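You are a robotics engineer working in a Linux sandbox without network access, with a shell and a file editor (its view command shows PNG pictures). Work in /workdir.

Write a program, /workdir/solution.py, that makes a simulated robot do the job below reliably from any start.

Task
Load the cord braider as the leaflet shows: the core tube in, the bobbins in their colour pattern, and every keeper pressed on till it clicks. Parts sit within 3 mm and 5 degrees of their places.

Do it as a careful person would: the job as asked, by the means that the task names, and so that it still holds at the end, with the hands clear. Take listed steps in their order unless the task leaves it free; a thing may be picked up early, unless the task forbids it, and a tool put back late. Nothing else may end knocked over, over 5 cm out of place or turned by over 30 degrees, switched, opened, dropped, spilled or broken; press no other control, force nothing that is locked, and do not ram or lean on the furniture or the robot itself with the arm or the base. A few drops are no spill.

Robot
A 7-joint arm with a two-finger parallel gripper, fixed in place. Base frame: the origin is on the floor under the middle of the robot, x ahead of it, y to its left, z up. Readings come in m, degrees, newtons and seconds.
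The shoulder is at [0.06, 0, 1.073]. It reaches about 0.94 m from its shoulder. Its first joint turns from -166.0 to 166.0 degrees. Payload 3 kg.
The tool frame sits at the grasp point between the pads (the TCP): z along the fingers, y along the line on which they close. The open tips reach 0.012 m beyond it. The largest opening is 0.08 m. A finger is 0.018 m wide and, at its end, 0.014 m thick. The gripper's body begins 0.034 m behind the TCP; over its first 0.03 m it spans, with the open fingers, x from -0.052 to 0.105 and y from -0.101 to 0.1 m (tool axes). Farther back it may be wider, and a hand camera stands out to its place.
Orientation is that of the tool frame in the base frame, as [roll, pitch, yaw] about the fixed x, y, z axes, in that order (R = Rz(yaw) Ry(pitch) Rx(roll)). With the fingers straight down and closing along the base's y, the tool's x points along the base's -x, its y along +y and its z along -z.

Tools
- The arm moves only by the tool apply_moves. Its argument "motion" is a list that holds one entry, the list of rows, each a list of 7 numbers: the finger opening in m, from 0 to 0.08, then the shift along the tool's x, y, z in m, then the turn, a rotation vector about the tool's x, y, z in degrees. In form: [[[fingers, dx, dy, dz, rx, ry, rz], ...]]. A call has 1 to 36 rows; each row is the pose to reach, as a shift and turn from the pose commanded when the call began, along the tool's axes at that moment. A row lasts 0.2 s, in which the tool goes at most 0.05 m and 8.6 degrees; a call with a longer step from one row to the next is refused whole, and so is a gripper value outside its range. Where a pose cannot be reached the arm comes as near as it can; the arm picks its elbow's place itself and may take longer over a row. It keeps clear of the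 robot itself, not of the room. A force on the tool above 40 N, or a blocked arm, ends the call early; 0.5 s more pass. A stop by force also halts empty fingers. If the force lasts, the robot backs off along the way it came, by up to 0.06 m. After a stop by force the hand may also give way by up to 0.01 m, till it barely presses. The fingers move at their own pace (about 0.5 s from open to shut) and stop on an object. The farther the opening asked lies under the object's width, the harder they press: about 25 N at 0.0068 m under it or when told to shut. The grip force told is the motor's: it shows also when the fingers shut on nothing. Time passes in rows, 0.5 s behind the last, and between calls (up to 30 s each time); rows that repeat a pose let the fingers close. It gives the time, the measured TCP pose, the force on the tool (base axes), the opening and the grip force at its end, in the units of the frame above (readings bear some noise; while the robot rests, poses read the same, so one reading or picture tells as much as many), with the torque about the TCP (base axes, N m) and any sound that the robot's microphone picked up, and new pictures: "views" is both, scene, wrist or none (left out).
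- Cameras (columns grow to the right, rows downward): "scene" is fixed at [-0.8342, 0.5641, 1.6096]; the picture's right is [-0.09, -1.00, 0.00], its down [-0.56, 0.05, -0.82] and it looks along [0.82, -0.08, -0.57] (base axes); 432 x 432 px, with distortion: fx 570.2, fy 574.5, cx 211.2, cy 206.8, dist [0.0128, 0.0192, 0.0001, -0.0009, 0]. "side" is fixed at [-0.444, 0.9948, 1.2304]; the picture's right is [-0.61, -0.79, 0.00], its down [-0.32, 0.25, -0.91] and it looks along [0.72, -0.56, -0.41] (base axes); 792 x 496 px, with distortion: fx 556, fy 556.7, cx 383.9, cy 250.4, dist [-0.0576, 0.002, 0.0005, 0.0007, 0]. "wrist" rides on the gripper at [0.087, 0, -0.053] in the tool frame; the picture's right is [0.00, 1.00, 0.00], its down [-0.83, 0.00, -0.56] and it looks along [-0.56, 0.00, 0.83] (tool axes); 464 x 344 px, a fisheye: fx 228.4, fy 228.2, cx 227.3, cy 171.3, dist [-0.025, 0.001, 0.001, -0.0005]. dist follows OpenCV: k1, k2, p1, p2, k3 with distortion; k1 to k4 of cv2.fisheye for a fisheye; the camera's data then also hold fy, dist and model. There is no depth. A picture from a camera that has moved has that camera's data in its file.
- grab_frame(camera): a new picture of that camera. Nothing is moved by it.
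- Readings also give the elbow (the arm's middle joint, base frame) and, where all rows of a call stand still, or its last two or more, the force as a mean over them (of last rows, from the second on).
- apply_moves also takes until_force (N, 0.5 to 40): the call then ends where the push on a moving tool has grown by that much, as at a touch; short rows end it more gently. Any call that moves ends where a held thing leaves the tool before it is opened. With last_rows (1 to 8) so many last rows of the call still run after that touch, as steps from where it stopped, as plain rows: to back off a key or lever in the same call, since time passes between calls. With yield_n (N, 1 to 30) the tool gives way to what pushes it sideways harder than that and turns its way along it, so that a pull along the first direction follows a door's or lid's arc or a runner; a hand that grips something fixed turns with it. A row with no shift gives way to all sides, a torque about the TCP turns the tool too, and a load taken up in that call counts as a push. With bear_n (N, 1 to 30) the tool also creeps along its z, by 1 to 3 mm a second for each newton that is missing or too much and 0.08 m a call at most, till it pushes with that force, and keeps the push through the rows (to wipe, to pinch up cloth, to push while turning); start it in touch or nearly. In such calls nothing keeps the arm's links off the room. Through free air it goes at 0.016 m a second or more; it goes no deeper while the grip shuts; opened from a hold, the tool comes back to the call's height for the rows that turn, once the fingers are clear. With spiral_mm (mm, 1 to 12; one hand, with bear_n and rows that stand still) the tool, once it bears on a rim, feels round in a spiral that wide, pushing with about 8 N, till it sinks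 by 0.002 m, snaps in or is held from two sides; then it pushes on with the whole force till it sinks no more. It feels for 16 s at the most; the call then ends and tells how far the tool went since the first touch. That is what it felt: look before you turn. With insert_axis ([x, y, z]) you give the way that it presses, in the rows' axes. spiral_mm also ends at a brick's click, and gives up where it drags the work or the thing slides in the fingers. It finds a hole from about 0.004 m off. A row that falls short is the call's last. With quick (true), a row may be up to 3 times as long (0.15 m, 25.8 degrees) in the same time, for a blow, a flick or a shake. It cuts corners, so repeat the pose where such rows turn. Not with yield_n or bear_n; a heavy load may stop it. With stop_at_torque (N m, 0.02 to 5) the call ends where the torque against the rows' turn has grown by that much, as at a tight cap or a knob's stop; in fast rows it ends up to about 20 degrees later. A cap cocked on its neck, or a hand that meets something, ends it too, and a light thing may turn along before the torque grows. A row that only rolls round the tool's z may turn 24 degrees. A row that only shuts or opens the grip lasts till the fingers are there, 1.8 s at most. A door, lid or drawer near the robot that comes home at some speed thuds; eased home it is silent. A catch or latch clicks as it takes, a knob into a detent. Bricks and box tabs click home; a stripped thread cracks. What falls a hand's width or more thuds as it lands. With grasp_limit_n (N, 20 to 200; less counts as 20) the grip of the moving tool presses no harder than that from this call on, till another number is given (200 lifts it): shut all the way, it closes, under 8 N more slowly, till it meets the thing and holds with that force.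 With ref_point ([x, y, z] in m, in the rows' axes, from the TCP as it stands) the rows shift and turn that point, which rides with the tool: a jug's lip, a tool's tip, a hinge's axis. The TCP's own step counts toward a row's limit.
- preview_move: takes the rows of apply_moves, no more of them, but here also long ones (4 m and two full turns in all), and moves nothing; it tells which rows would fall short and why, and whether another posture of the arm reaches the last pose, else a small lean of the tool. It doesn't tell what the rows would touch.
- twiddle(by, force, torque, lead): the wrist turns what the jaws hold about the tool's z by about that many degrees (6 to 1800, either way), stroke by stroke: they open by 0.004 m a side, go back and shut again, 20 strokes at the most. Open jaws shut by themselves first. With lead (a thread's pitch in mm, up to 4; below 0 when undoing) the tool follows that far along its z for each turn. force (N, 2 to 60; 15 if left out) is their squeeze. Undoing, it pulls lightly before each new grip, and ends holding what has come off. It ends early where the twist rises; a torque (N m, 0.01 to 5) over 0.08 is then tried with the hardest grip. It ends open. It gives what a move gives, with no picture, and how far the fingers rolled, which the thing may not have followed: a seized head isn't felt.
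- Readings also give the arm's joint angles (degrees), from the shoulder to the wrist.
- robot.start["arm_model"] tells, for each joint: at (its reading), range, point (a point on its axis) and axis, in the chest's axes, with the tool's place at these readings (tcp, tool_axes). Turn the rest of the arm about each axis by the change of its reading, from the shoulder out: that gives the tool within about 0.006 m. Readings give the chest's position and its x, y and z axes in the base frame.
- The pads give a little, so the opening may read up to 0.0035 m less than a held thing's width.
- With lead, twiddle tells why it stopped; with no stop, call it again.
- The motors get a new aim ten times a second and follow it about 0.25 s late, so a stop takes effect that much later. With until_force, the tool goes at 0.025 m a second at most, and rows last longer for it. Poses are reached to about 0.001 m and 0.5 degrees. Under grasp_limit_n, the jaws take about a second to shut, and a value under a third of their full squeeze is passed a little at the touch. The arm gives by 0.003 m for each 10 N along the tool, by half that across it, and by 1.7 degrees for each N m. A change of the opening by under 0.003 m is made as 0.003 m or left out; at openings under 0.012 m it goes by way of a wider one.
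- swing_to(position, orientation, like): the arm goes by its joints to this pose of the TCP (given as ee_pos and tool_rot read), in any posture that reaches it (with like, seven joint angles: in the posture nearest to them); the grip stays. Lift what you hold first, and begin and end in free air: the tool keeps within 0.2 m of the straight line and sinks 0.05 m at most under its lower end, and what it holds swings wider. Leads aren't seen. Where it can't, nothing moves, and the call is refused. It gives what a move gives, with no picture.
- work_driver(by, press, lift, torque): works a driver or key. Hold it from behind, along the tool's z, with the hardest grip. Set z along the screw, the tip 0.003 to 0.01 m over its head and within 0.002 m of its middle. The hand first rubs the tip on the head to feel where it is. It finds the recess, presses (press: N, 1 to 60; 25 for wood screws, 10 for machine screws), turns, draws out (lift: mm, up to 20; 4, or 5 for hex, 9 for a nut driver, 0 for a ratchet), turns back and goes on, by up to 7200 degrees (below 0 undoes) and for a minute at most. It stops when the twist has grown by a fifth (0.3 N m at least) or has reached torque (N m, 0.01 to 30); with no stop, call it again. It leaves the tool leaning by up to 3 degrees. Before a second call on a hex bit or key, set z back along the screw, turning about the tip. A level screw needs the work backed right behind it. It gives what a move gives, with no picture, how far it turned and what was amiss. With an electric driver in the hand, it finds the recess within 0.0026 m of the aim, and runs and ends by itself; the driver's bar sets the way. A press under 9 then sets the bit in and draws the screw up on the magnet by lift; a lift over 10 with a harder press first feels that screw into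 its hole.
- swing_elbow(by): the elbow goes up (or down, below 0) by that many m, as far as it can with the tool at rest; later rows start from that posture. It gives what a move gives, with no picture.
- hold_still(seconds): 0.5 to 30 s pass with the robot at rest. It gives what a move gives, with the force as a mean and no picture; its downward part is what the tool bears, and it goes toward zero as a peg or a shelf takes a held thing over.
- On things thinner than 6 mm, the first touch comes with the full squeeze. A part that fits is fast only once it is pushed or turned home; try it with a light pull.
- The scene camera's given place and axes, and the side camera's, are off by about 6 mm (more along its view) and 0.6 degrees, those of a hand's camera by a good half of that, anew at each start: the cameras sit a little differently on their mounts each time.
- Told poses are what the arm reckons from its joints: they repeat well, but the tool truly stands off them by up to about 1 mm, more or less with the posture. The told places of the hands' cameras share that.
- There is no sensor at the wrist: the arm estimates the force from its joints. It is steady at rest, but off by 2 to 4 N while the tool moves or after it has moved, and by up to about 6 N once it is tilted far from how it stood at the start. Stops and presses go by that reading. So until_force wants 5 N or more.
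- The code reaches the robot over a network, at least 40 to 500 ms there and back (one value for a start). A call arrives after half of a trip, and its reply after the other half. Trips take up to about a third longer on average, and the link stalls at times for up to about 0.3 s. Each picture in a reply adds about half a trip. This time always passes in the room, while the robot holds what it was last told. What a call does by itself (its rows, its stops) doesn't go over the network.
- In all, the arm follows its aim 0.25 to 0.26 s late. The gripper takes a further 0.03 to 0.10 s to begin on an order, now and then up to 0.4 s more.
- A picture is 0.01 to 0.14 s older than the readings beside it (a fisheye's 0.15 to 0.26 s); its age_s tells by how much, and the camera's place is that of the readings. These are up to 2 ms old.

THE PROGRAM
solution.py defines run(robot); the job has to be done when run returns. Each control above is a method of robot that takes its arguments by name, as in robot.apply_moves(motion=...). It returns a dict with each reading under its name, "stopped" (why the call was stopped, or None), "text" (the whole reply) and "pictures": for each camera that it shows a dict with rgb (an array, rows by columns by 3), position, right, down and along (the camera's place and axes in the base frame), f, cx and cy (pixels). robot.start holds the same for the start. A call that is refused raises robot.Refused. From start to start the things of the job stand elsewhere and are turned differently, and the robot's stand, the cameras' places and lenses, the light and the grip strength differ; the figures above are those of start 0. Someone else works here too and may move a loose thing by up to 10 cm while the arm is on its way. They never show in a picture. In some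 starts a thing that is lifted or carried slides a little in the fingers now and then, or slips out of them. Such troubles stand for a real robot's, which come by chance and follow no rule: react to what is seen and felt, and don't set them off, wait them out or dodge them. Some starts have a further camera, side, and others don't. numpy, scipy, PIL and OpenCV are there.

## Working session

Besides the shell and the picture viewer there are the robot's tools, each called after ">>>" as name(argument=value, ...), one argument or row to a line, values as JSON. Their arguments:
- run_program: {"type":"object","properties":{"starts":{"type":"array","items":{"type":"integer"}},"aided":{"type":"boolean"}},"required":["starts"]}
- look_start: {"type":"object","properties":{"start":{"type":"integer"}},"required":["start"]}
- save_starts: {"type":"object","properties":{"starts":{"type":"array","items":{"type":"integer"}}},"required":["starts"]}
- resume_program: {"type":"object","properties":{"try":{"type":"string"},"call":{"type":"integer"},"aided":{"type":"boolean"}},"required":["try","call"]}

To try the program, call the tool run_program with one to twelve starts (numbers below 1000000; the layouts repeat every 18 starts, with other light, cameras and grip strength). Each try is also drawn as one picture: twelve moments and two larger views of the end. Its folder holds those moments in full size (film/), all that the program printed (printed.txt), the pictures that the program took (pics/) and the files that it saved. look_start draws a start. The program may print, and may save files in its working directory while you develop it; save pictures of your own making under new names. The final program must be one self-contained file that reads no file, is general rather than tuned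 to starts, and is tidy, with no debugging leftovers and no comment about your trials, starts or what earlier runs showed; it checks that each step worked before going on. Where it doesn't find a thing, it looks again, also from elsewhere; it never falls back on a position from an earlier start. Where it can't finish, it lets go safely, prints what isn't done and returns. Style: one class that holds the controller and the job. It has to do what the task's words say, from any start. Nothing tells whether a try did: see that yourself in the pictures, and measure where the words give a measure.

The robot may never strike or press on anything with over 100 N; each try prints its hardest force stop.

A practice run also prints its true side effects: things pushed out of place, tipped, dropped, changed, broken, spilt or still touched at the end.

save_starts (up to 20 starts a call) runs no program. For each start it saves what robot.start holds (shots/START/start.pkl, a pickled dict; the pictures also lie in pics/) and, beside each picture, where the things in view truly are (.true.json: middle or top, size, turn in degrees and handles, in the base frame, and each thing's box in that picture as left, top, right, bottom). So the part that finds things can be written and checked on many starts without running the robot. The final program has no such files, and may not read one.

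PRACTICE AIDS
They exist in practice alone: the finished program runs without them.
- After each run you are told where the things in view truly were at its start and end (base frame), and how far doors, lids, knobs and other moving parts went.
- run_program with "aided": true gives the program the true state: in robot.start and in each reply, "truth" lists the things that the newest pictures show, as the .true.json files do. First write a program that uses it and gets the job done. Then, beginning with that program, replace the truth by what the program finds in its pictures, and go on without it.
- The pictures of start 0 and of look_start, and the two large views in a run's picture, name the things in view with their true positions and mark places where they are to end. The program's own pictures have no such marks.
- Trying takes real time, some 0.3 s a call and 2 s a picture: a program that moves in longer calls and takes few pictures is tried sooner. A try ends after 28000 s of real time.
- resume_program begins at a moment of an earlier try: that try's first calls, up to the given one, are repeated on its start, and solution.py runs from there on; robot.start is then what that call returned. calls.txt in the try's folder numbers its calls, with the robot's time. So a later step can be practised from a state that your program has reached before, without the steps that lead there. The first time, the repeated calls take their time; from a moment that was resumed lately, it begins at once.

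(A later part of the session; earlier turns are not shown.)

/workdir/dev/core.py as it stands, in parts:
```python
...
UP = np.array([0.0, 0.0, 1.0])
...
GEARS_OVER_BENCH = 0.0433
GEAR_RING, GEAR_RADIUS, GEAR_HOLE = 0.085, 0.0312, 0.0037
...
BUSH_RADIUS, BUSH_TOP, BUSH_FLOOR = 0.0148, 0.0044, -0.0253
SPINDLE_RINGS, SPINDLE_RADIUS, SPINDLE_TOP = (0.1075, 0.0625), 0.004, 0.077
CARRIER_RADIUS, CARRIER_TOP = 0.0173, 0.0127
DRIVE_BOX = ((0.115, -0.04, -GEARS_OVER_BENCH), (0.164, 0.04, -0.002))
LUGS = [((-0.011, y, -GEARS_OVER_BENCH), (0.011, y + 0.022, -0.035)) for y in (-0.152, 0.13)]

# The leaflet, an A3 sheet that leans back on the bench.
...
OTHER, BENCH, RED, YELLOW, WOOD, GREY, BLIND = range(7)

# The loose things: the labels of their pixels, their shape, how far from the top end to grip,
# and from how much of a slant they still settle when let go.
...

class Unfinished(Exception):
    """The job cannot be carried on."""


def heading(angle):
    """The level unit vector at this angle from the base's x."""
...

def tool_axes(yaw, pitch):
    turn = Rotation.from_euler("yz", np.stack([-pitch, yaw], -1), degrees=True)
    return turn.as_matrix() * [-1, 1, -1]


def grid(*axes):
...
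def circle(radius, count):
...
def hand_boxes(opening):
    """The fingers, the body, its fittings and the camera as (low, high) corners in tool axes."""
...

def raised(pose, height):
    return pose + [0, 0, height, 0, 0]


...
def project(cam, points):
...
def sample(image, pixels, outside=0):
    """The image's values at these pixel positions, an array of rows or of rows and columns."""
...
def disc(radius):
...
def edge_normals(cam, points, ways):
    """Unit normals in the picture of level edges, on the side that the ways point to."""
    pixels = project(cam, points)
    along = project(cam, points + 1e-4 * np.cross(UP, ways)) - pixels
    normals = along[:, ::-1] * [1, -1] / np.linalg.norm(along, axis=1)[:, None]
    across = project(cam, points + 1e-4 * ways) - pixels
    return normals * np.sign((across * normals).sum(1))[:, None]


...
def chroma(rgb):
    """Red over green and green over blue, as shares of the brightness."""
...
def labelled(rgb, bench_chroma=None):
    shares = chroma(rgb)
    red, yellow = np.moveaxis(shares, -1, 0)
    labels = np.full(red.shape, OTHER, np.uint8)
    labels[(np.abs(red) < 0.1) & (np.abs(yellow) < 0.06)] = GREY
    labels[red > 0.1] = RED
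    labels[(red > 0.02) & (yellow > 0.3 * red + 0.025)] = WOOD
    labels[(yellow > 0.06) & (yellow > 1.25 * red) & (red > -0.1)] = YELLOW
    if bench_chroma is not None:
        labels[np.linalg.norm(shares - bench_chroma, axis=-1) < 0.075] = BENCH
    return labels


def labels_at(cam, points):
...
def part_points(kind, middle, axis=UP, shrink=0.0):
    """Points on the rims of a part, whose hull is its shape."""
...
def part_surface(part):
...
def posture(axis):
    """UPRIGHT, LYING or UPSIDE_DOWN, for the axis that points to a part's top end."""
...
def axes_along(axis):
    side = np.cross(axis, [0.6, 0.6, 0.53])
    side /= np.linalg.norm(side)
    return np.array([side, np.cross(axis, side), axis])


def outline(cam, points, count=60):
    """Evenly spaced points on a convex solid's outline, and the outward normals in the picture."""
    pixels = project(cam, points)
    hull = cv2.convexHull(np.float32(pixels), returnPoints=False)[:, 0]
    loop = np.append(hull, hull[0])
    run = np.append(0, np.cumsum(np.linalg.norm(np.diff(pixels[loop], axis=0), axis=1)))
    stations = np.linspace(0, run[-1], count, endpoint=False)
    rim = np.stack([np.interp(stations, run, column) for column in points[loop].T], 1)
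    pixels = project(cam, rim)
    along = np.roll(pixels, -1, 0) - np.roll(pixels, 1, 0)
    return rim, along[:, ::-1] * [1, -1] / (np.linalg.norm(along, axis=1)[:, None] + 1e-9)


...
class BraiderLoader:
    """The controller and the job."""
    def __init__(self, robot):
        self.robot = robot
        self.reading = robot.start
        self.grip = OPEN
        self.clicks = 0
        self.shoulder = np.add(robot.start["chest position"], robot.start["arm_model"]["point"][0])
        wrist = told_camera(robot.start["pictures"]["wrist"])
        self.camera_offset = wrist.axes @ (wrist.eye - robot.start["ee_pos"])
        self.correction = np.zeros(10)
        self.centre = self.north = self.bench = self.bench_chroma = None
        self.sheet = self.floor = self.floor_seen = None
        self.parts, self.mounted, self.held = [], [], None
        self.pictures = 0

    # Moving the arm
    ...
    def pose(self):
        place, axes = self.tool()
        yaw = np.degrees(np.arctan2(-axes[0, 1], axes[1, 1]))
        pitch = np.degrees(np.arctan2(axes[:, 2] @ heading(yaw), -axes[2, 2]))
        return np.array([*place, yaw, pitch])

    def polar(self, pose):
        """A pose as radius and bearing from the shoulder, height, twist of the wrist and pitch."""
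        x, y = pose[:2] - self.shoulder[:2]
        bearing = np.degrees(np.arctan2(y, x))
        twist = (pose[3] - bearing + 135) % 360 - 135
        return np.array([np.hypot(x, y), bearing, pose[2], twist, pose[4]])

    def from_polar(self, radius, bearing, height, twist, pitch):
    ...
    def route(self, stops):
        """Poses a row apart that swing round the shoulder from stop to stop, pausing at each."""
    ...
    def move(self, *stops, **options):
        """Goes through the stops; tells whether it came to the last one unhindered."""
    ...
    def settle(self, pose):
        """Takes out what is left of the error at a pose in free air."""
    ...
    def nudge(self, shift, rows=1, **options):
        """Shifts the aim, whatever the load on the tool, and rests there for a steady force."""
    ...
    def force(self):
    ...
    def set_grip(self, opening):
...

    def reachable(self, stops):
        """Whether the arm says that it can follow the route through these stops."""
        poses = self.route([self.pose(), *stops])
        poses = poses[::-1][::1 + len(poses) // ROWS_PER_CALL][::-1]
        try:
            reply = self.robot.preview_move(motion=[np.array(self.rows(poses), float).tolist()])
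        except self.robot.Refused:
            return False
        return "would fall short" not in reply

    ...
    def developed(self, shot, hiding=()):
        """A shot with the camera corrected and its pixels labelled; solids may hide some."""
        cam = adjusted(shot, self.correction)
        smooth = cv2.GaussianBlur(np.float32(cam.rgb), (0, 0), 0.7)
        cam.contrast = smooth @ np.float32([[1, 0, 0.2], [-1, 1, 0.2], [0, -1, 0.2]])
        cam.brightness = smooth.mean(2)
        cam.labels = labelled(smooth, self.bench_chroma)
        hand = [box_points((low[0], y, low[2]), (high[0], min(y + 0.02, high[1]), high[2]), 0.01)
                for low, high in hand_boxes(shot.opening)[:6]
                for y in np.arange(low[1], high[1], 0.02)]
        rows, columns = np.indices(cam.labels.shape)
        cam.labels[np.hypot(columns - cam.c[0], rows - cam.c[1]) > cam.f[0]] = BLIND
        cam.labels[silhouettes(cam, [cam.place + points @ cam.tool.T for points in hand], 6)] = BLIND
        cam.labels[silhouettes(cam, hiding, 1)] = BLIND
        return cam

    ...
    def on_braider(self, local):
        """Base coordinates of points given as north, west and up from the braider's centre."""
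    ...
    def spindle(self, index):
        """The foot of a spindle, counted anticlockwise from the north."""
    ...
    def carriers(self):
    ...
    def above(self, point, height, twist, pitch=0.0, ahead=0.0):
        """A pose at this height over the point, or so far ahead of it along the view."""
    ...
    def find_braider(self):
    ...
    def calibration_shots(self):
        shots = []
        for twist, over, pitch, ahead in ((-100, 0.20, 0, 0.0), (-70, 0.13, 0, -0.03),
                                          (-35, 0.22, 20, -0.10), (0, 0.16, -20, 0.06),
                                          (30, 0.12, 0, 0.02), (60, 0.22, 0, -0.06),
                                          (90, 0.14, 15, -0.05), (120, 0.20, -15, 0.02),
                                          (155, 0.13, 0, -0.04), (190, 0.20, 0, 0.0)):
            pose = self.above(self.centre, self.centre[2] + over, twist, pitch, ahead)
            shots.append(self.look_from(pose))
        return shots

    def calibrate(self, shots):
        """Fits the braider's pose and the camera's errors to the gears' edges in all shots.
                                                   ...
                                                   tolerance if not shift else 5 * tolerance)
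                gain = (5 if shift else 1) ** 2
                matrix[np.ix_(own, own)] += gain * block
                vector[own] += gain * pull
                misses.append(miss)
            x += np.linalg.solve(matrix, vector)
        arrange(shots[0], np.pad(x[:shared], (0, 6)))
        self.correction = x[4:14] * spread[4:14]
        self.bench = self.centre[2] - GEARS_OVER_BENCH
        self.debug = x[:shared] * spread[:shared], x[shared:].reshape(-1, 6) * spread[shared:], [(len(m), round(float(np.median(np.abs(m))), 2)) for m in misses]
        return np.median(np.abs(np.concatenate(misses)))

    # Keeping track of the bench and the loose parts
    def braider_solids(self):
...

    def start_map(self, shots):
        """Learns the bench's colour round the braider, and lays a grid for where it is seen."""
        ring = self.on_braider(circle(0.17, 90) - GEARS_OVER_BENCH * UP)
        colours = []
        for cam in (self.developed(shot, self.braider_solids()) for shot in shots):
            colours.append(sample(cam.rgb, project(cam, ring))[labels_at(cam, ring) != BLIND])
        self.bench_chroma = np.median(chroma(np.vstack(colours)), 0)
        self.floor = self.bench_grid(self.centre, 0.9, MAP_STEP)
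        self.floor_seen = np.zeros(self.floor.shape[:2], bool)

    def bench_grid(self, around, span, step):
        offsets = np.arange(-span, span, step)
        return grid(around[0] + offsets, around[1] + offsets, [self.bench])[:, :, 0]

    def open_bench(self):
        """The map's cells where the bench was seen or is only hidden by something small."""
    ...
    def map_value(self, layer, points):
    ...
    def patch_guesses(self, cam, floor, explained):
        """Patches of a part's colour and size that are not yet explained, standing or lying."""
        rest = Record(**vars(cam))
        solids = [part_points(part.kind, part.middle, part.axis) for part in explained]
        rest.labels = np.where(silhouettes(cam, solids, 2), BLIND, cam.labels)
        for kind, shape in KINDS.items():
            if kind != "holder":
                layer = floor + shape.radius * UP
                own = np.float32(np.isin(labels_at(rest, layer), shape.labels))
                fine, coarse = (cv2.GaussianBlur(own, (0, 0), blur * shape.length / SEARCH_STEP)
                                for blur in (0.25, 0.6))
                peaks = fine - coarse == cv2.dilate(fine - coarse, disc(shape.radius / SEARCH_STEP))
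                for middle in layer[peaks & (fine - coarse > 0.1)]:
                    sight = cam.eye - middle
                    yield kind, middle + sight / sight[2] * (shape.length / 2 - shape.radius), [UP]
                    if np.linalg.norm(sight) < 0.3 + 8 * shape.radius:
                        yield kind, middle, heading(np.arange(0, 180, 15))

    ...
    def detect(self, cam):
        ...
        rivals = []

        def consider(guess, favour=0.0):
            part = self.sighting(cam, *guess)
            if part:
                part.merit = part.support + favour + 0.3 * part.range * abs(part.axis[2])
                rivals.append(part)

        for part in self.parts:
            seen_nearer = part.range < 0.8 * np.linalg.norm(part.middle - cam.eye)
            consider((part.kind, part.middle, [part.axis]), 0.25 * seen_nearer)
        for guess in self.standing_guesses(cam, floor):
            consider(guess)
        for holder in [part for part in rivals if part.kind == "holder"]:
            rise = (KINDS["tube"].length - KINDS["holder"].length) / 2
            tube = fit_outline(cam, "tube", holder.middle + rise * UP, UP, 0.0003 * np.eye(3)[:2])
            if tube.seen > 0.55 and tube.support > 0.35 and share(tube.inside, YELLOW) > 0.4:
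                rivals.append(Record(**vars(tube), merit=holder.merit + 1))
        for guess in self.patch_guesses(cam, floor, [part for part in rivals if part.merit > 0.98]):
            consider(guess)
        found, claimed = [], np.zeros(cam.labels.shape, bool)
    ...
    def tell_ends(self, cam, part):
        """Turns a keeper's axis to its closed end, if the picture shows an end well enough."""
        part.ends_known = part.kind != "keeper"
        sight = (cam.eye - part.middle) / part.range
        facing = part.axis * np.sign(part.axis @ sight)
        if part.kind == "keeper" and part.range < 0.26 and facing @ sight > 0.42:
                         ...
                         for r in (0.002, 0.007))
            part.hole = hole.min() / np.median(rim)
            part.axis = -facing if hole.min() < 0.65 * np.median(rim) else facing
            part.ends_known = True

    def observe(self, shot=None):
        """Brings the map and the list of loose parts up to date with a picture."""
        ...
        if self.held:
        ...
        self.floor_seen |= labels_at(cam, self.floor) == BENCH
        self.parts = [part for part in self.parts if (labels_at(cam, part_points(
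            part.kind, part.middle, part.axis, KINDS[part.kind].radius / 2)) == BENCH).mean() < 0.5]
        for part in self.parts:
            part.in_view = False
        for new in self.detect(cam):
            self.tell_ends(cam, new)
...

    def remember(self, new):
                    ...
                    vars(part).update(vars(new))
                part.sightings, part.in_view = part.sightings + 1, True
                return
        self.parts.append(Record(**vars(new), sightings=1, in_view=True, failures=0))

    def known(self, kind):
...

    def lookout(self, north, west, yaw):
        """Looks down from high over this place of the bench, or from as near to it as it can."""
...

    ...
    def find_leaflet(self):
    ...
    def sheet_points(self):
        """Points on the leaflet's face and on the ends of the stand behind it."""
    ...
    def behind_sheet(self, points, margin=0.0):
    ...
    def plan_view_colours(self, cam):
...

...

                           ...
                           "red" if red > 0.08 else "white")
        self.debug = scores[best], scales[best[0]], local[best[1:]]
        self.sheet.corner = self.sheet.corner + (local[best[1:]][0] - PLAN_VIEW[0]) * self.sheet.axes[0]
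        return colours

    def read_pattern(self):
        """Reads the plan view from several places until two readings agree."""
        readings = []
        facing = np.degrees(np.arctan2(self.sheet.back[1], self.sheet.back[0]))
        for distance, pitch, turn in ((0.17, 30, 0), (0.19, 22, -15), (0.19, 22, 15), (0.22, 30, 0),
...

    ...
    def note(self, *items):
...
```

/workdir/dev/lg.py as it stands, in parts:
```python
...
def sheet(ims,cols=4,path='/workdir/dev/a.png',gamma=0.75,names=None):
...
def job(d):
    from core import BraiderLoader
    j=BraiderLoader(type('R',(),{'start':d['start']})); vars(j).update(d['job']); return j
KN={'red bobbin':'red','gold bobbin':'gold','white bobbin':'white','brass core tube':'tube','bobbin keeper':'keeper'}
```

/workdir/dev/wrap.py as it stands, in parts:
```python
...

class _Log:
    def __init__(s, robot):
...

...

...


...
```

View /workdir/dev/a.png

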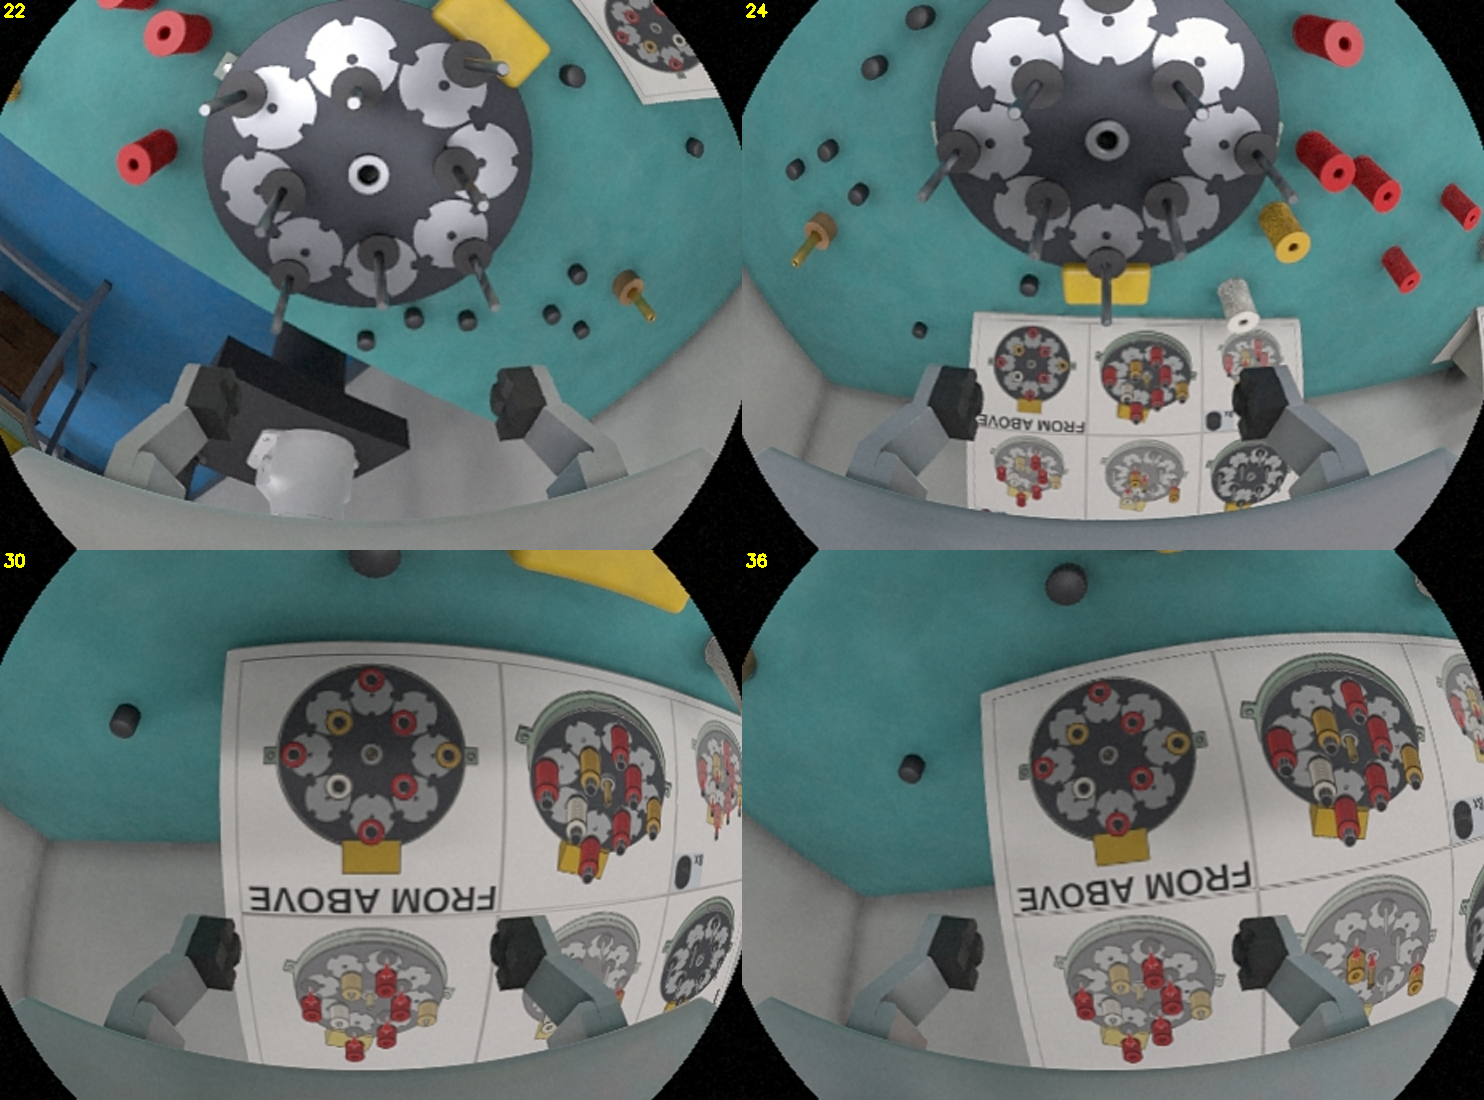

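```bash
cd /workdir/dev
cat > src/g_plan.py <<'E'
    # Planning round obstacles

    def wall_points(self):
        """Tall columns wherever the bench gives way, on its far sides, to something unknown."""
        unknown = np.uint8((self.open_bench() == 0) & ~self.behind_sheet(self.floor, 0.02))
        unknown = cv2.morphologyEx(unknown, cv2.MORPH_OPEN, disc(0.04 / MAP_STEP))
        feet = self.floor[unknown > cv2.erode(unknown, disc(1))]
        inward = unit((self.shoulder - feet)[:, :2])
        steps = feet[:, None, :2] + np.arange(0.02, 0.2, 0.02)[:, None] * inward[:, None]
        feet = feet[self.map_value(self.floor_seen, steps).mean(1) > 0.3]
        return (feet[:, None] + np.arange(0, 0.45, 0.025)[:, None] * UP).reshape(-1, 3)

    def obstacles(self, ignoring=()):
        loose = [part_surface(part) for part in without(self.parts, ignoring)]
        fixed = [self.wall_points(), self.sheet_points(), *self.braider_solids()]
        return cKDTree(np.vstack(fixed + loose))

    def clearance(self, pose, boxes, obstacles):
        """How far the wrist and these boxes on the tool stay off things; negative out of reach."""
        place, tool = pose[:3], tool_axes(*pose[3:])
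        flange = place - WRIST_BEHIND * tool[:, 2]
        hinge = unit(np.cross(tool[:, 2], (self.shoulder - flange) * [1, 1, 0]))
        wrist = flange + WRIST_ASIDE * np.cross(hinge, tool[:, 2])
        forearm = self.shoulder - wrist
        if np.linalg.norm(forearm) > WRIST_REACH:
            return -1
        balls = wrist + np.array([-0.07 * hinge, 0 * hinge, 0.07 * hinge, 0.12 * forearm])
        room = min(place[2] + lowest(boxes[FINGER_BOXES:], tool) - self.bench,
                   min(*obstacles.query(balls)[0], *balls[:, 2] - self.bench) - WRIST_RADIUS)
        if room < 0:
            return room
        x, y, z = local = np.float32(tool.T @ obstacles.data.T - (place @ tool)[:, None])
        near = local[:, (np.abs(x) < 0.14) & (np.abs(y) < 0.13) & (np.abs(z + 0.1) < 0.2)]
        low, high = np.float32(boxes).transpose(1, 0, 2)[..., None]
        beyond = np.maximum(np.maximum(low - near, near - high), 0)
        return min(room, np.sqrt((beyond ** 2).sum(1).min(initial=1)))

    def ways_to(self, goal):
        """Routes up, across and down to the goal that keep clear, the lowest first."""
        start, obstacles = self.pose(), self.obstacles()
        boxes = hand_boxes(max(self.grip, self.reading["opening"]))
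        if self.held:
            shape = part_points(self.held.kind, self.held.middle, self.held.axis)
            boxes = np.vstack([boxes, [[shape.min(0), shape.max(0)]]])
        hanging = KINDS[self.held.kind].length if self.held else FINGER_TIP
        least = max(start[2], goal[2], self.bench + KINDS["tube"].length + TRAVEL_ROOM + hanging)
        for height in least + np.arange(0, 0.2, 0.025):
            first, last = raised(start, height - start[2]), raised(goal, height - goal[2])
            drawn_in = [self.from_polar(min(radius, 0.5), *rest)
                        for radius, *rest in map(self.polar, (first, last))]
            for across in ([first, last], [first, *drawn_in, last]):
                if all(self.clearance(pose, boxes, obstacles) > TRAVEL_ROOM
                       for pose in self.route(across)):
                    yield [*across, goal]

    def travel(self, goal, *then):
        """Goes round everything known to the goal, if the arm can go on from there as well."""
        self.raise_elbow()
        for _, stops in zip(range(3), self.ways_to(goal)):
            if self.reachable([*stops, *then]):
                return self.move(*stops)
        return False

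    def best_pose(self, poses, openings, costs, failed, ignoring=()):
        """The pose that is best for its cost, its room, its twist and earlier failures, or None."""
        twists = self.polar(poses.T)[3]
        off_middle = np.abs(twists - TWISTS.mean())
        costs = costs + 1e-6 * off_middle + 0.001 * (off_middle > 115)
        costs = costs + 0.005 * sum(alike(poses, pose) for pose in failed)
        openings = np.broadcast_to(openings, len(poses))
        usable = np.flatnonzero((twists >= TWISTS[0]) & (twists <= TWISTS[-1]) & (openings <= OPEN))
        best, obstacles = None, self.obstacles(ignoring)
        for i in usable[np.argsort(costs[usable])]:
            if best and best.cost <= costs[i]:
                break
            room = self.clearance(poses[i], hand_boxes(openings[i]), obstacles)
            cost = costs[i] + max(0, ROOM_WANTED - room) + 0.02 * max(0, 0.025 - room)
            if room > ROOM_NEEDED and (not best or cost < best.cost):
                best = Record(index=i, pose=poses[i], opening=openings[i], room=room, cost=cost)
        return best

    def go_above(self, poses, opening, costs, height, failed):
        """Brings the hand this high over the best pose that the arm reaches; gives that pose."""
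        carrying = bool(self.held)
        costs = costs + 2e-6 * np.abs(self.polar(poses.T)[3] - self.polar(self.pose())[3])
        for _ in range(8):
            best = self.best_pose(poses, opening, costs, failed)
            if not best or self.holding() != carrying:
                break
            if self.travel(raised(best.pose, height), best.pose):
                self.note("above", best.pose, best.room, len(failed))
                return best.pose
            failed.append(best.pose)
        return None

    def all_twists(self, place, pitch=0.0, offset=np.zeros(3)):
        """The poses at this pitch that bring a point, given in tool axes, to the place."""
        poses = np.array([self.above(place, place[2], twist, pitch) for twist in TWISTS])
        poses[:, :3] -= tool_axes(poses[:, 3], poses[:, 4]) @ offset
        return poses

    def best_grasp(self, part, ignoring=()):
        """The best way to take a part, or None.

        A part that does not stand upright is taken with the hand tipped far over its top end,
        so that tipping the hand the other way stands it up. Where there is no room for that, it
        is taken in any way, to be laid down where there is.
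        """
        shape, lie = KINDS[part.kind], posture(part.axis)
        yaws = self.all_twists(part.middle)[:, 3]
        if lie == LYING:
            yaws = direction(part.axis) + grid([0, 90, 180, 270], [0, -12, 12, -24, 24]).sum(2).ravel()
        yaw, pitch, gap, shift = grid(yaws, np.arange(-50, 51, 5), (0.012, 0.007),
                                      range(len(GRIP_SHIFTS))).reshape(-1, 4).T
        ahead, aside = GRIP_SHIFTS[shift.astype(int)].T
        along, across = heading(yaw) @ part.axis, heading(yaw + 90) @ part.axis
        by_ends, skew = np.abs(across) > 0.7, np.minimum(np.abs(along), np.abs(across))
        widths = np.where(by_ends, shape.length, 2 * shape.radius)
        openings = (widths + FINGER_WIDTH * skew) / np.sqrt(1 - skew ** 2) + gap + 2 * np.abs(aside)
        places = part.middle + ahead[:, None] * heading(yaw) + aside[:, None] * heading(yaw + 90)
        turning = ((pitch <= -45) | (pitch >= 25)) & (shift == 0) & part.ends_known
        if lie == LYING:
            under_hand = -np.sign(pitch * along) * ~by_ends
            places += np.outer(under_hand, part.axis) * min(0.4 * shape.length, shape.grip_height)
            turning &= (skew < 0.1) & (under_hand > 0 if part.kind == "keeper" else ~by_ends)
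        else:
            places += shape.grip_height * UP
        tips = lowest(hand_boxes(OPEN)[:FINGER_BOXES], tool_axes(yaw, pitch))
        places[:, 2] = np.maximum(places[:, 2], self.bench + TIP_ROOM - tips)
        poses = np.column_stack([places, yaw, pitch])
        costs = 0.0001 * np.abs(pitch) + 0.001 * (pitch != 0) + 0.001 * by_ends + 0.01 * skew
        if lie != UPRIGHT:
            costs = np.where(turning, 0.0005 * (pitch > -50) + 0.0015 * (pitch > 0), costs + 0.005)
        costs += 0.0015 * (gap < 0.01) + 0.4 * (np.abs(ahead) + np.abs(aside))
        costs -= 0.0004 * alike(poses, self.pose(), 4)
        grasp = self.best_pose(poses, openings, costs, part.failed, [part, *ignoring])
        if grasp:
            i = grasp.index
            grasp.width, grasp.by_ends, grasp.turning = widths[i], by_ends[i], turning[i]
            grasp.exact = lie == UPRIGHT and aside[i] == 0
        return grasp

    def free_spots(self):
        """Places on the open bench within easy reach, with costs for little room and a long way."""
        radius = np.linalg.norm((self.floor - self.shoulder)[..., :2], axis=2)
        inland = cv2.erode(self.open_bench(), disc(0.07 / MAP_STEP)) > 0
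        spots = self.floor[::2, ::2][(inland & (radius > 0.38) & (radius < 0.7))[::2, ::2]]
        room = cKDTree(self.obstacles().data[:, :2]).query(spots[:, :2])[0]
        way = np.linalg.norm(spots - self.held.origin[:3], axis=1)
        costs = 0.05 * np.maximum(0, 0.13 - room) + 0.003 * way + 0.01 * (way < 0.06)
        chosen = []
        for i in np.argsort(costs):
            if room[i] > 0.04 and all(np.linalg.norm(spots[i] - spots[j]) > 0.05 for j in chosen):
                chosen.append(i)
        return [(spots[i], costs[i]) for i in chosen[:10]]

    def restings(self):
        """Pitches at which the held part can be let go on the bench, its height then, and costs."""
        held, shape = self.held, KINDS[self.held.kind]
        found = []
        for pitch in np.arange(-70.0, 51, 5):
            tool = tool_axes(0.0, pitch)
            rise = tool[2] @ held.axis
            angle = np.degrees(np.arccos(np.clip(rise if held.kind == "keeper" else abs(rise), -1, 1)))
            lie = round(angle / 90)
            slant = abs(angle - 90 * lie)
            foot = (part_points(held.kind, held.middle, held.axis) @ tool[2]).min()
            drop = max(0, foot - lowest(hand_boxes(OPEN), tool) + TIP_ROOM)
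            if slant <= shape.steady and drop < 0.004:
                cost = 0.05 * lie + 0.0008 * slant + drop + 0.00002 * abs(pitch)
                found.append((pitch, tool[2] @ held.middle - foot + drop, cost))
        return found

E
cat > src/h_hand.py <<'E'
    # Handling one part

    def held_in_room(self):
        place, axes = self.tool()
        return place + axes @ self.held.middle, axes @ self.held.axis

    def holding(self):
        """Whether a part is still between the jaws."""
        if self.held and self.reading["opening"] < 0.6 * self.held.width:
            self.note("lost", self.held.kind, self.pose(), self.reading["stopped"])
            self.held = None
        return bool(self.held)

    def lower_to(self, pose):
        """Comes down to a pose, the last stretch slowly; tells whether nothing was in the way."""
        return (self.move(raised(pose, 0.008), until_force=TOUCH)
                and self.nudge(pose[:3] - self.pose()[:3], rows=5, until_force=TOUCH))

    def take(self, pose, opening, width):
        """Shuts the jaws at a pose right below; tells whether they hold something of this width."""
        self.grip = opening
        self.move(raised(pose, self.pose()[2] - pose[2]))
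        if not self.lower_to(pose):
            self.note("in the way", (self.pose() - pose)[:3], self.reading["stopped"])
            return False
        self.set_grip(0)
        self.note("took", width, self.reading["opening"], (self.pose() - pose))
        if -0.003 < self.reading["opening"] - width < 0.0025:
            return True
        self.set_grip(opening)
        return False

    def look_closely(self, part):
        """Brings the hand over a part till a picture from there confirms the grasp; gives it."""
        looked = False
        for _ in range(8):
            grasp = self.best_grasp(part)
            if not grasp:
                break
            self.note("grasp", part.kind, part.middle, part.axis, part.ends_known, grasp.pose[3:], grasp.opening, grasp.room, grasp.cost, grasp.turning and posture(part.axis) > 0, looked)
            if looked and alike(grasp.pose, self.pose(), 12, 0.012):
                return grasp
            self.grip, looked = grasp.opening, False
            view = raised(grasp.pose, max(0.055, self.bench + 0.1 - grasp.pose[2]))
            if self.travel(view, grasp.pose):
                self.observe()
                looked = part.in_view
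            if not looked:
                self.note("unconfirmed", alike(view, self.pose(), 3))
                part.failed.append(grasp.pose)
                if len(without(self.parts, [part])) == len(self.parts) or len(part.failed) % 3 == 0:
                    break
        return None

    def pick(self, part):
        """Takes a part off the bench; tells whether it is held."""
        grasp = self.look_closely(part)
        if not grasp:
            return False
        view = self.pose()
        if self.take(grasp.pose, grasp.opening, grasp.width):
            place, axes = self.tool()
            axis = unit(part.axis @ axes * ([0, 1, 0] if grasp.by_ends else [1, 0, 1]))
            self.held = Record(kind=part.kind, middle=(part.middle - place) @ axes * [1, 0, 1],
                               axis=axis, width=grasp.width, exact=grasp.exact, origin=grasp.pose)
            self.parts = without(self.parts, [part])
        else:
            part.failed.append(grasp.pose)
            part.range = 1.0
        self.move(raised(grasp.pose, view[2] - grasp.pose[2]))
        return self.holding()

    def let_go(self, rise):
        self.set_grip(min(OPEN, self.held.width + RELEASE_GAP))
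        self.held = None
        self.move(raised(self.pose(), rise))

    def put_down(self):
        """Sets the held part on a free spot, upright if it can, or else back where it was."""
        held, failed = self.held, []
        poses, costs = [held.origin[None]], [[0.2]]
        for spot, spot_cost in self.free_spots():
            for pitch, height, cost in self.restings():
                poses.append(self.all_twists(spot + height * UP, pitch, held.middle))
                costs.append([spot_cost + cost] * len(TWISTS))
        for _ in range(3):
            pose = self.go_above(np.vstack(poses), min(OPEN, held.width + RELEASE_GAP),
                                 np.concatenate(costs), 0.075, failed)
            if pose is not None:
                self.lower_to(pose)
                if self.holding() and self.pose()[2] < pose[2] + 0.008:
                    middle, axis = self.held_in_room()
                    self.note("put down", held.kind, middle, axis, self.pose() - pose, self.reading["stopped"])
                    self.let_go(0.08)
                    self.observe()
                    return
                failed.append(pose)
                self.move(raised(pose, 0.075))
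            if not self.holding():
                return
        raise Unfinished(f"no place was found to put down a {KINDS[held.kind].name}")

    def enter(self, pose, depth):
        """Eases the held part into the mouth that lies this far over a pose, feeling round a bit."""
        for shift in np.vstack([np.zeros(3), circle(0.0015, 4)]):
            hover = raised(pose, depth + HOVER) + [*shift, 0, 0]
            self.settle(hover)
            free = self.nudge(-(HOVER + 0.006) * UP, rows=10)
            self.note("enter", free, (self.pose() - raised(hover, -HOVER - 0.006))[:3], self.force())
            if not self.holding():
                break
            if free and self.pose()[2] < pose[2] + depth - 0.003:
                return True
            self.move(hover)
        return False

    def insert(self, seat):
        """Sets the held part on its spindle or in the bush; tells whether it is felt to be there."""
        held, depth = self.held, seat.depth - seat.drop
        pitch = np.degrees(np.arctan2(-held.axis[0], -held.axis[2]))
        poses = self.all_twists(seat.middle + seat.drop * UP, pitch, held.middle)
        pose = self.go_above(poses, held.width + RELEASE_GAP, 0, depth + HOVER, seat.failed)
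        if pose is not None and self.enter(pose, depth):
            self.move(pose, until_force=1.5 * TOUCH)
            self.note("seat", (self.pose() - pose)[:3], self.force())
            if self.holding() and self.pose()[2] < pose[2] + min(0.009, 0.7 * depth):
                return True
        if self.holding():
            seat.failed += [] if pose is None else [pose]
            return False
        for pose in poses[alike(poses, self.pose(), 3, 0.01)][:1]:
            self.move(raised(pose, depth + HOVER))
            if self.take(pose, held.width + RELEASE_GAP, held.width):
                self.held = held
        return self.holding()

    def press(self, seat):
        """Presses a keeper home with the shut fingertips, step by step, till it clicks."""
        self.grip, clicks = 0, self.clicks
        top = seat.middle + (KINDS["keeper"].length / 2 + FINGER_TIP) * UP
        pose = self.go_above(self.all_twists(top + 0.008 * UP), 0, 0, 0.015, [])
        if pose is None or not self.settle(pose):
            return
        self.nudge(np.zeros(3))
        rest = self.force()
        self.nudge(-0.009 * UP, rows=8)
        for _ in range(12):
            clicked = self.clicks > clicks
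            give_way = 0.00008 * (self.force() - rest) * [1, 1, 0]
            if not self.nudge(give_way - 0.002 * UP, rows=2) or clicked:
                break
        self.note("press", self.clicks - clicks, _, self.force() - rest, self.pose()[:3] - top, self.reading["stopped"])
        self.nudge(0.03 * UP, rows=3)

E
cat > src/z_job.py <<'E'
    # The job

    def seat(self, kind, index=None):
        """Where a part belongs, how deep it goes on or in, and how far above that it is let go."""
        if kind == "tube":
            foot, depth, drop = self.centre + BUSH_FLOOR * UP, BUSH_TOP - BUSH_FLOOR, 0.004
        elif kind == "keeper":
            foot = self.spindle(index) + (SPINDLE_TOP - CARRIER_TOP - KEEPER_DEPTH) * UP
            depth, drop = KEEPER_DEPTH, 0.002
        else:
            foot, depth, drop = self.spindle(index), SPINDLE_TOP - CARRIER_TOP, 0.001
        where = "in the bush" if index is None else f"on the {COMPASS[index]} spindle"
        return Record(kind=kind, middle=foot + KINDS[kind].length / 2 * UP, axis=UP, depth=depth,
                      drop=drop, name=f"{KINDS[kind].name} {where}", failed=[], done=False)

    def all_found(self, *kinds):
        """Whether as many loose parts of these kinds are known as there are seats left for them."""
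        return all(sum(len(part.failed) < 3 for part in self.known(kind))
                   >= sum(seat.kind == kind for seat in without(self.seats, self.mounted))
                   for kind in kinds)

    def choose(self, kind):
        """The part to take next: the handiest of this kind, else one that is in its way, or None."""
        parts = [part for part in self.known(kind) if len(part.failed) < 3] or self.known(kind)
        best, least = None, np.inf
        for part in nearest_first(parts, self.centre):
            grasp = self.best_grasp(part)
            if grasp and grasp.cost + 0.003 * len(part.failed) < least:
                best, least = part, grasp.cost + 0.003 * len(part.failed)
            if least < 0.001:
                break
        if best:
            return best
        for part in parts:
            self.look_over(part.middle, 0.13, 45 * len(part.failed) - 45)
            part.failed.append(self.pose())
            others = [other for other in without(self.parts, [part, *self.known("holder")])
                      if np.linalg.norm(other.middle - part.middle) < 0.15]
            if self.best_grasp(part):
                return part
            if others and self.best_grasp(part, others):
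                return next(filter(self.best_grasp, nearest_first(others, part.middle)), None)
        return None

    def mount(self, seat):
        """Puts a part into its seat, standing it up or clearing the way first where need be."""
        for _ in range(ATTEMPTS):
            if not self.known(seat.kind):
                raise Unfinished(f"no {KINDS[seat.kind].name} was found")
            part, clicks = self.choose(seat.kind), self.clicks
            if part and self.pick(part):
                if part.kind == seat.kind and self.held.exact and self.insert(seat):
                    self.let_go(0.03 if seat.kind == "keeper" else 0.07)
                    self.mounted.append(seat)
                    for _ in range(3):
                        seat.done = seat.kind != "keeper" or self.clicks > clicks
                        if not seat.done:
                            self.press(seat)
                    seat.done |= self.clicks > clicks
                    return
                if self.holding():
                    self.put_down()
            self.search(*{seat.kind, (part or seat).kind})
        raise Unfinished(f"the {seat.name} could not be put in place")

    def free_keepers(self):
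        """Moves those keepers into the open that the loaded braider would shut in."""
        for keeper in self.known("keeper"):
            self.mounted = self.seats
            grasp = self.best_grasp(keeper, without(self.parts, self.known("holder")))
            self.mounted = []
            if not grasp or grasp.room < 2 * ROOM_NEEDED:
                self.note("shut in", keeper.middle, grasp and grasp.room)
                if self.pick(keeper):
                    self.put_down()
                self.search("keeper")

    def survey(self):
        """Finds the braider, reads the leaflet, lists the seats in its order, finds the parts."""
        self.find_braider()
        shots = self.calibration_shots()
        self.calibrate(shots)
        self.learn_colours(shots)
        for shot in shots + [self.find_leaflet()]:
            self.observe(shot)
        pattern = self.read_pattern()
        rare_first = sorted(range(8), key=lambda index: pattern.count(pattern[index]) > 2)
        self.seats = [self.seat("tube"), *[self.seat(pattern[i], i) for i in rare_first],
                      *[self.seat("keeper", i) for i in range(8)]]
        for north, west, yaw in LOOKOUTS:
            place = self.on_braider([north, west, 0])
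            self.look_over(place, 0.22, self.polar(np.array([*place, self.north + yaw, 0]))[3])
        self.note("parts", pattern, {kind: len(self.known(kind)) for kind in KINDS})
        self.search(*KINDS)

    def withdraw(self):
        """Sets down what is still held and takes the open hand clear of everything."""
        if self.holding():
            self.lower_to(raised(self.pose(), self.bench - self.pose()[2]))
            self.let_go(0.07)
        if self.seats:
            self.move(raised(self.pose(), max(0, self.centre[2] + 0.16 - self.pose()[2])))
        self.set_grip(OPEN)

    def run(self):
        try:
            self.survey()
            self.free_keepers()
            for seat in self.seats:
                self.mount(seat)
        except (Unfinished, self.robot.Refused) as reason:
            print(f"Stopped: {reason}.")
        self.withdraw()
        left = [seat.name for seat in self.seats if not seat.done] if self.seats else ["everything"]
        print(f"Not done: {', '.join(left)}." if left else "The braider is loaded.")


def run(robot):
    BraiderLoader(robot).run()
E
python3 - <<'E'
import re
def sub(f,a,b,n=1):
    s=open(f).read(); assert a in s,(f,a); open(f,'w').write(s.replace(a,b) if n==0 else s.replace(a,b,n))
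f='src/a_head.py'
s=open(f).read()
i=s.index('# The loose things'); j=s.index('class Unfinished')
s=s[:i]+'''# The loose things: the labels of their pixels, their shape, how far above the middle they are
# gripped, and from how much of a slant they still settle when let go.
BOBBIN = dict(radius=0.0174, length=0.0522, rounding=0.0002, grip_height=0.018, steady=12)
KINDS = {
    "holder": Record(labels=[WOOD, YELLOW], radius=0.02, length=0.02, rounding=0.001),
    "tube": Record(name="core tube", labels=[YELLOW], radius=0.007, length=0.07, rounding=0.001,
                   grip_height=0.034, steady=2),
    "red": Record(name="red bobbin", labels=[RED], **BOBBIN),
    "gold": Record(name="gold bobbin", labels=[YELLOW], **BOBBIN),
    "white": Record(name="white bobbin", labels=[GREY], **BOBBIN),
    "keeper": Record(name="keeper", labels=[GREY], radius=0.0103, length=0.0168, rounding=0.0015,
                     grip_height=0.0074, steady=22),
}
UPRIGHT, LYING, UPSIDE_DOWN = range(3)
KEEPER_DEPTH = 0.010

# Places to look over the bench from: north and west of the braider, and the view's turn from north.
LOOKOUTS = ((0.1, -0.3, -60), (-0.03, -0.33, 0), (0.12, 0, 180), (0.1, 0.3, 90), (-0.03, 0.35, 0))
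MAP_STEP, SEARCH_STEP = 0.01, 0.0025

# The robot.
OPEN, FINGER_WIDTH, FINGER_TIP, FINGER_BOXES = 0.08, 0.018, 0.012, 4
CAMERA_PLACE = np.array([0.087, 0.0, -0.053])
WRIST_BEHIND, WRIST_ASIDE, WRIST_RADIUS, WRIST_REACH = 0.207, 0.088, 0.062, 0.708
TWISTS = np.arange(-105, 196, 5.0)  # of the hand, from looking straight away from the shoulder
ROW_SHIFT, ROW_TURN, ROWS_PER_CALL = 0.04, 7.5, 36

# How the hand works. A pose's cost is a length: the room that would make up for its drawbacks.
TOUCH = 8  # newtons
ROOM_NEEDED, ROOM_WANTED, TRAVEL_ROOM, TIP_ROOM = 0.002, 0.008, 0.012, 0.0025
GRIP_SHIFTS = np.array([(0, 0), (0.005, 0), (-0.005, 0), (0, 0.008), (0, -0.008)])  # ahead, aside
RELEASE_GAP, HOVER = 0.008, 0.01
ATTEMPTS = 16


'''+s[j:]
s=s.replace('''LUGS = [''','''COMPASS = ("north", "north-west", "west", "south-west", "south", "south-east", "east", "north-east")
LUGS = [''')
a='COMPASS = ("north", "north-west", "west", "south-west", "south", "south-east", "east", "north-east")\n'
s=s.replace(a,''); s=s.replace('for y in (-0.152, 0.13)]\n','for y in (-0.152, 0.13)]\n'+a)
open(f,'w').write(s)
f='src/b_geo.py'
sub(f,'def tool_axes','''def direction(vector):
    """The angle of a vector's level part from the base's x."""
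    return np.degrees(np.arctan2(vector[1], vector[0]))


def unit(vectors):
    return vectors / (np.linalg.norm(vectors, axis=-1, keepdims=True) + 1e-12)


def without(things, others):
    return [thing for thing in things if all(thing is not other for other in others)]


def nearest_first(parts, point):
    return sorted(parts, key=lambda part: np.linalg.norm(part.middle - point))


def tool_axes''')
sub(f,'def raised(pose, height):\n    return pose + [0, 0, height, 0, 0]\n','''def lowest(boxes, tool):
    """The height of these boxes' lowest corner over the grasp point, for given tool axes."""
    return (boxes * tool[..., 2, None, None, :]).min(-2).sum(-1).min(-1)


def raised(pose, height):
    return pose + [0, 0, height, 0, 0]


def alike(poses, pose, angle=20, distance=0.03):
    """Whether poses are turned much like this one and lie about above or below it."""
    turns = np.abs((poses[..., 3:] - pose[3:] + 180) % 360 - 180).max(-1)
    return (turns < angle) & (np.linalg.norm(poses[..., :2] - pose[:2], axis=-1) < distance)
''')
sub(f,'''    labels[(np.abs(red) < 0.1) & (np.abs(yellow) < 0.06)] = GREY
    labels[red > 0.1] = RED
    labels[(red > 0.02) & (yellow > 0.3 * red + 0.025)] = WOOD
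    labels[(yellow > 0.06) &''','''    labels[(np.abs(red) < 0.1) & (np.abs(yellow) < 0.07)] = GREY
    labels[red > 0.1] = RED
    labels[(red > 0.045) & (yellow > 0.3 * red + 0.03)] = WOOD
    labels[(yellow > 0.07) &''')
sub(f,'''    side = np.cross(axis, [0.6, 0.6, 0.53])
    side /= np.linalg.norm(side)
''','''    side = unit(np.cross(axis, [0.6, 0.6, 0.53]))
''')
sub(f,'return rim, along[:, ::-1] * [1, -1] / (np.linalg.norm(along, axis=1)[:, None] + 1e-9)','return rim, unit(along[:, ::-1] * [1, -1])')
sub(f,'normals = along[:, ::-1] * [1, -1] / np.linalg.norm(along, axis=1)[:, None]','normals = unit(along[:, ::-1] * [1, -1])')
f='src/c_arm.py'
sub(f,'''        self.correction = np.zeros(10)
''','''        self.correction, self.white_balance = np.zeros(10), np.ones(3, np.float32)
''')
sub(f,'''        self.parts, self.mounted, self.held = [], [], None
        self.pictures = 0
''','''        self.parts, self.seats, self.mounted, self.held = [], [], [], None
''')
sub(f,'''        x, y = pose[:2] - self.shoulder[:2]
        bearing = np.degrees(np.arctan2(y, x))
''','''        x, y = pose[0] - self.shoulder[0], pose[1] - self.shoulder[1]
        bearing = direction((x, y))
''')
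sub(f,'''        yaw = np.degrees(np.arctan2(-axes[0, 1], axes[1, 1]))
''','''        yaw = direction(axes[:, 1]) - 90
''')
sub(f,'''    def reachable(self''','''    def raise_elbow(self):
        """Swings the elbow back over the line from shoulder to wrist, if it has drifted aside."""
        place, axes = self.tool()
        aside = unit(np.cross(UP, place - WRIST_BEHIND * axes[:, 2] - self.shoulder))
        if abs(aside @ (self.reading["elbow"] - self.shoulder)) > 0.08:
            self.note("elbow", aside @ (self.reading["elbow"] - self.shoulder), self.reading["joint angles"])
            self.reading = self.robot.swing_elbow(by=0.2)
            self.note("  now", aside @ (self.reading["elbow"] - self.shoulder), self.reading["joint angles"], self.pose()[:3] - place)

    def reachable(self''')
sub(f,'smooth = cv2.GaussianBlur(np.float32(cam.rgb), (0, 0), 0.7)','smooth = cv2.GaussianBlur(cam.rgb * self.white_balance, (0, 0), 0.7)')
f='src/d_braider.py'
sub(f,'''((-100, 0.20, 0, 0.0), (-70, 0.13, 0, -0.03),
                                          (-35, 0.22, 20, -0.10), (0, 0.16, -20, 0.06),
                                          (30, 0.12, 0, 0.02), (60, 0.22, 0, -0.06),
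                                          (90, 0.14, 15, -0.05), (120, 0.20, -15, 0.02),
                                          (155, 0.13, 0, -0.04), (190, 0.20, 0, 0.0)):''','''((-80, 0.20, 0, 0.0), (-55, 0.13, 0, -0.03),
                                          (-25, 0.22, 20, -0.10), (0, 0.16, -20, 0.06),
                                          (30, 0.12, 0, 0.02), (60, 0.22, 0, -0.06),
                                          (90, 0.14, 15, -0.05), (115, 0.20, -15, 0.02),
                                          (140, 0.13, 0, -0.04), (165, 0.20, 0, 0.0)):''')
s=open(f).read(); i=s.index('        self.debug = x[:shared]')
s=s[:i]+'''        self.note("calibrated", self.centre, self.north, self.correction, np.median(np.abs(np.concatenate(misses))), len(np.concatenate(misses)))
        if np.median(np.abs(np.concatenate(misses))) > 0.6:
            raise Unfinished("the braider could not be measured well enough")

'''
open(f,'w').write(s)
f='src/e_parts.py'
s=open(f).read(); i=s.index('    def start_map'); j=s.index('    def bench_grid')
s=s[:i]+'''    def learn_colours(self, shots):
        """Takes the camera's colour cast from the steel gears, and learns the bench's colour."""
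        def colour_at(local, hiding):
            points = self.on_braider(local)
            cams = [self.developed(shot, hiding) for shot in shots]
            return np.median(np.vstack([sample(cam.rgb, project(cam, points))[
                labels_at(cam, points) != BLIND] for cam in cams]), 0)

        gears = circle(GEAR_RING, 8)[:, None] + circle(GEAR_RADIUS / 2, 8)
        steel = colour_at(gears.reshape(-1, 3), self.carriers())
        bench = colour_at(circle(0.17, 90) - GEARS_OVER_BENCH * UP, self.braider_solids())
        self.white_balance = np.float32(steel.mean() / steel)
        self.bench_chroma = chroma(bench * self.white_balance)

'''+s[j:]
i=s.index('    def lookout')
s=s[:i]+'''    def look_over(self, place, height, twist):
        """Looks down from this height over the gears at a place, or from as near as it can."""
        radius, bearing, *_ = self.polar(np.array([*place, 0, 0]))
        self.grip = OPEN
        for pull in (0, 0.06):
            if self.travel(self.from_polar(np.clip(radius, 0.33, 0.70) - pull, bearing,
                                           self.centre[2] + height, np.clip(twist, -80, 170), -10)):
                self.observe()
                return

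    def search(self, *kinds):
        """Looks over the bench, from here outward, until no part of these kinds is missing."""
        here = self.pose()
        twist = self.polar(here)[3]
        places = self.floor[::16, ::16][self.open_bench()[::16, ::16] > 0]
        places = places[np.linalg.norm((places - self.shoulder)[:, :2], axis=1) < 0.85]
        places = [here[:3], *places[np.argsort(np.linalg.norm(places - here[:3], axis=1))]]
        views = ((0.18, twist), (0.13, twist + 150 * np.sign(TWISTS.mean() - twist)))
        for first in range(0, len(places), 4):
            for view in views:
                for place in places[first:first + 4]:
                    if self.all_found(*kinds):
                        return
                    self.note("search", kinds, place)
                    self.look_over(place, *view)

'''
s=s.replace('''            part.hole = hole.min() / np.median(rim)\n''','')
s=s.replace('''        self.parts = [part for part in self.parts if (labels_at(cam, part_points(
            part.kind, part.middle, part.axis, KINDS[part.kind].radius / 2)) == BENCH).mean() < 0.5]
        for part in self.parts:
            part.in_view = False
''','''        for part in self.parts:
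            core = part_points(part.kind, part.middle, part.axis, KINDS[part.kind].radius / 2)
            part.in_view, part.gone = False, (labels_at(cam, core) == BENCH).mean() > 0.5
        self.parts = [part for part in self.parts if not part.gone]
''')
s=s.replace('''                part.sightings, part.in_view = part.sightings + 1, True
''','''                part.in_view = True
''').replace('sightings=1, in_view=True, failures=0','in_view=True, gone=False, failed=[]')
s=s.replace('np.linalg.norm(sight) < 0.3 + 8 * shape.radius','np.linalg.norm(sight) < 0.36 + 2 * shape.length')
open(f,'w').write(s)
sub('src/h_hand.py','if len(without(self.parts, [part])) == len(self.parts) or len','if part.gone or len')
sub('src/d_braider.py','''        self.bench = self.centre[2] - GEARS_OVER_BENCH
''','''        self.bench = self.centre[2] - GEARS_OVER_BENCH
        self.floor = self.bench_grid(self.centre, 0.9, MAP_STEP)
        self.floor_seen = np.zeros(self.floor.shape[:2], bool)
''')
sub('src/f_leaflet.py','        self.debug = scores[best], scales[best[0]], local[best[1:]]\n','')
sub('src/f_leaflet.py','facing = np.degrees(np.arctan2(self.sheet.back[1], self.sheet.back[0]))','facing = direction(self.sheet.back)')
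s=open('wrap.py').read()
s=s.replace('''class _Log:''','''def _note(self, *items):
    with open("notes.txt", "a") as f:
        print(getattr(self.robot, "calls", lambda: 0)(), *[np.round(x, 4) if isinstance(x, (float, np.ndarray)) else x for x in items], file=f)


BraiderLoader.note = _note


class _Log:''')
open('wrap.py','w').write(s)
s=open('lg.py').read()
s=s.replace("    from core import BraiderLoader\n","    from core import BraiderLoader\n    BraiderLoader.note=lambda *a:None\n")
open('lg.py','w').write(s)
E
cat > build.sh <<'E'
#!/bin/sh
cd /workdir
cat dev/src/*.py > dev/core.py
if [ "$1" = final ]; then grep -v 'self\.note(' dev/core.py > solution.py; else cat dev/core.py dev/wrap.py $2 > solution.py; fi
python3 -m py_compile solution.py && wc -l dev/core.py
E
./build.sh; tail -3 src/f_leaflet.py | cat -A | tail -3
```

```text
1350 dev/core.py
                readings.append(colours)$
        raise Unfinished("the leaflet's pattern could not be read")$
$Traceback (most recent call last):
  File "<stdin>", line 6, in <module>
ValueError: substring not found
```

```bash
ls -t /tmp/bash_jobs.$UID/ | head -3; d=/tmp/bash_jobs.$UID/$(ls -t /tmp/bash_jobs.$UID/ | sed -n 2p); ls -la $d; cd /workdir/dev; tail -5 src/a_head.py | cat -A; head -5 src/b_geo.py
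```

```text
4ed63ffba322
total 12
drwx------ 3 agent agent 4096 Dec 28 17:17 .
drwxrwxrwt 4 root  root  4096 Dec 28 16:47 ..
drwx------ 2 agent agent 4096 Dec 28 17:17 4ed63ffba322
ROOM_NEEDED, ROOM_WANTED = 0.002, 0.008$
TWISTS = np.arange(-105, 196, 5.0)$
WRIST_BEHIND, WRIST_ASIDE, WRIST_REACH = 0.207, 0.088, 0.708$
ROW_SHIFT, ROW_TURN, ROWS_PER_CALL = 0.04, 7.5, 36$
$

class Unfinished(Exception):
    """The job cannot be carried on."""
```

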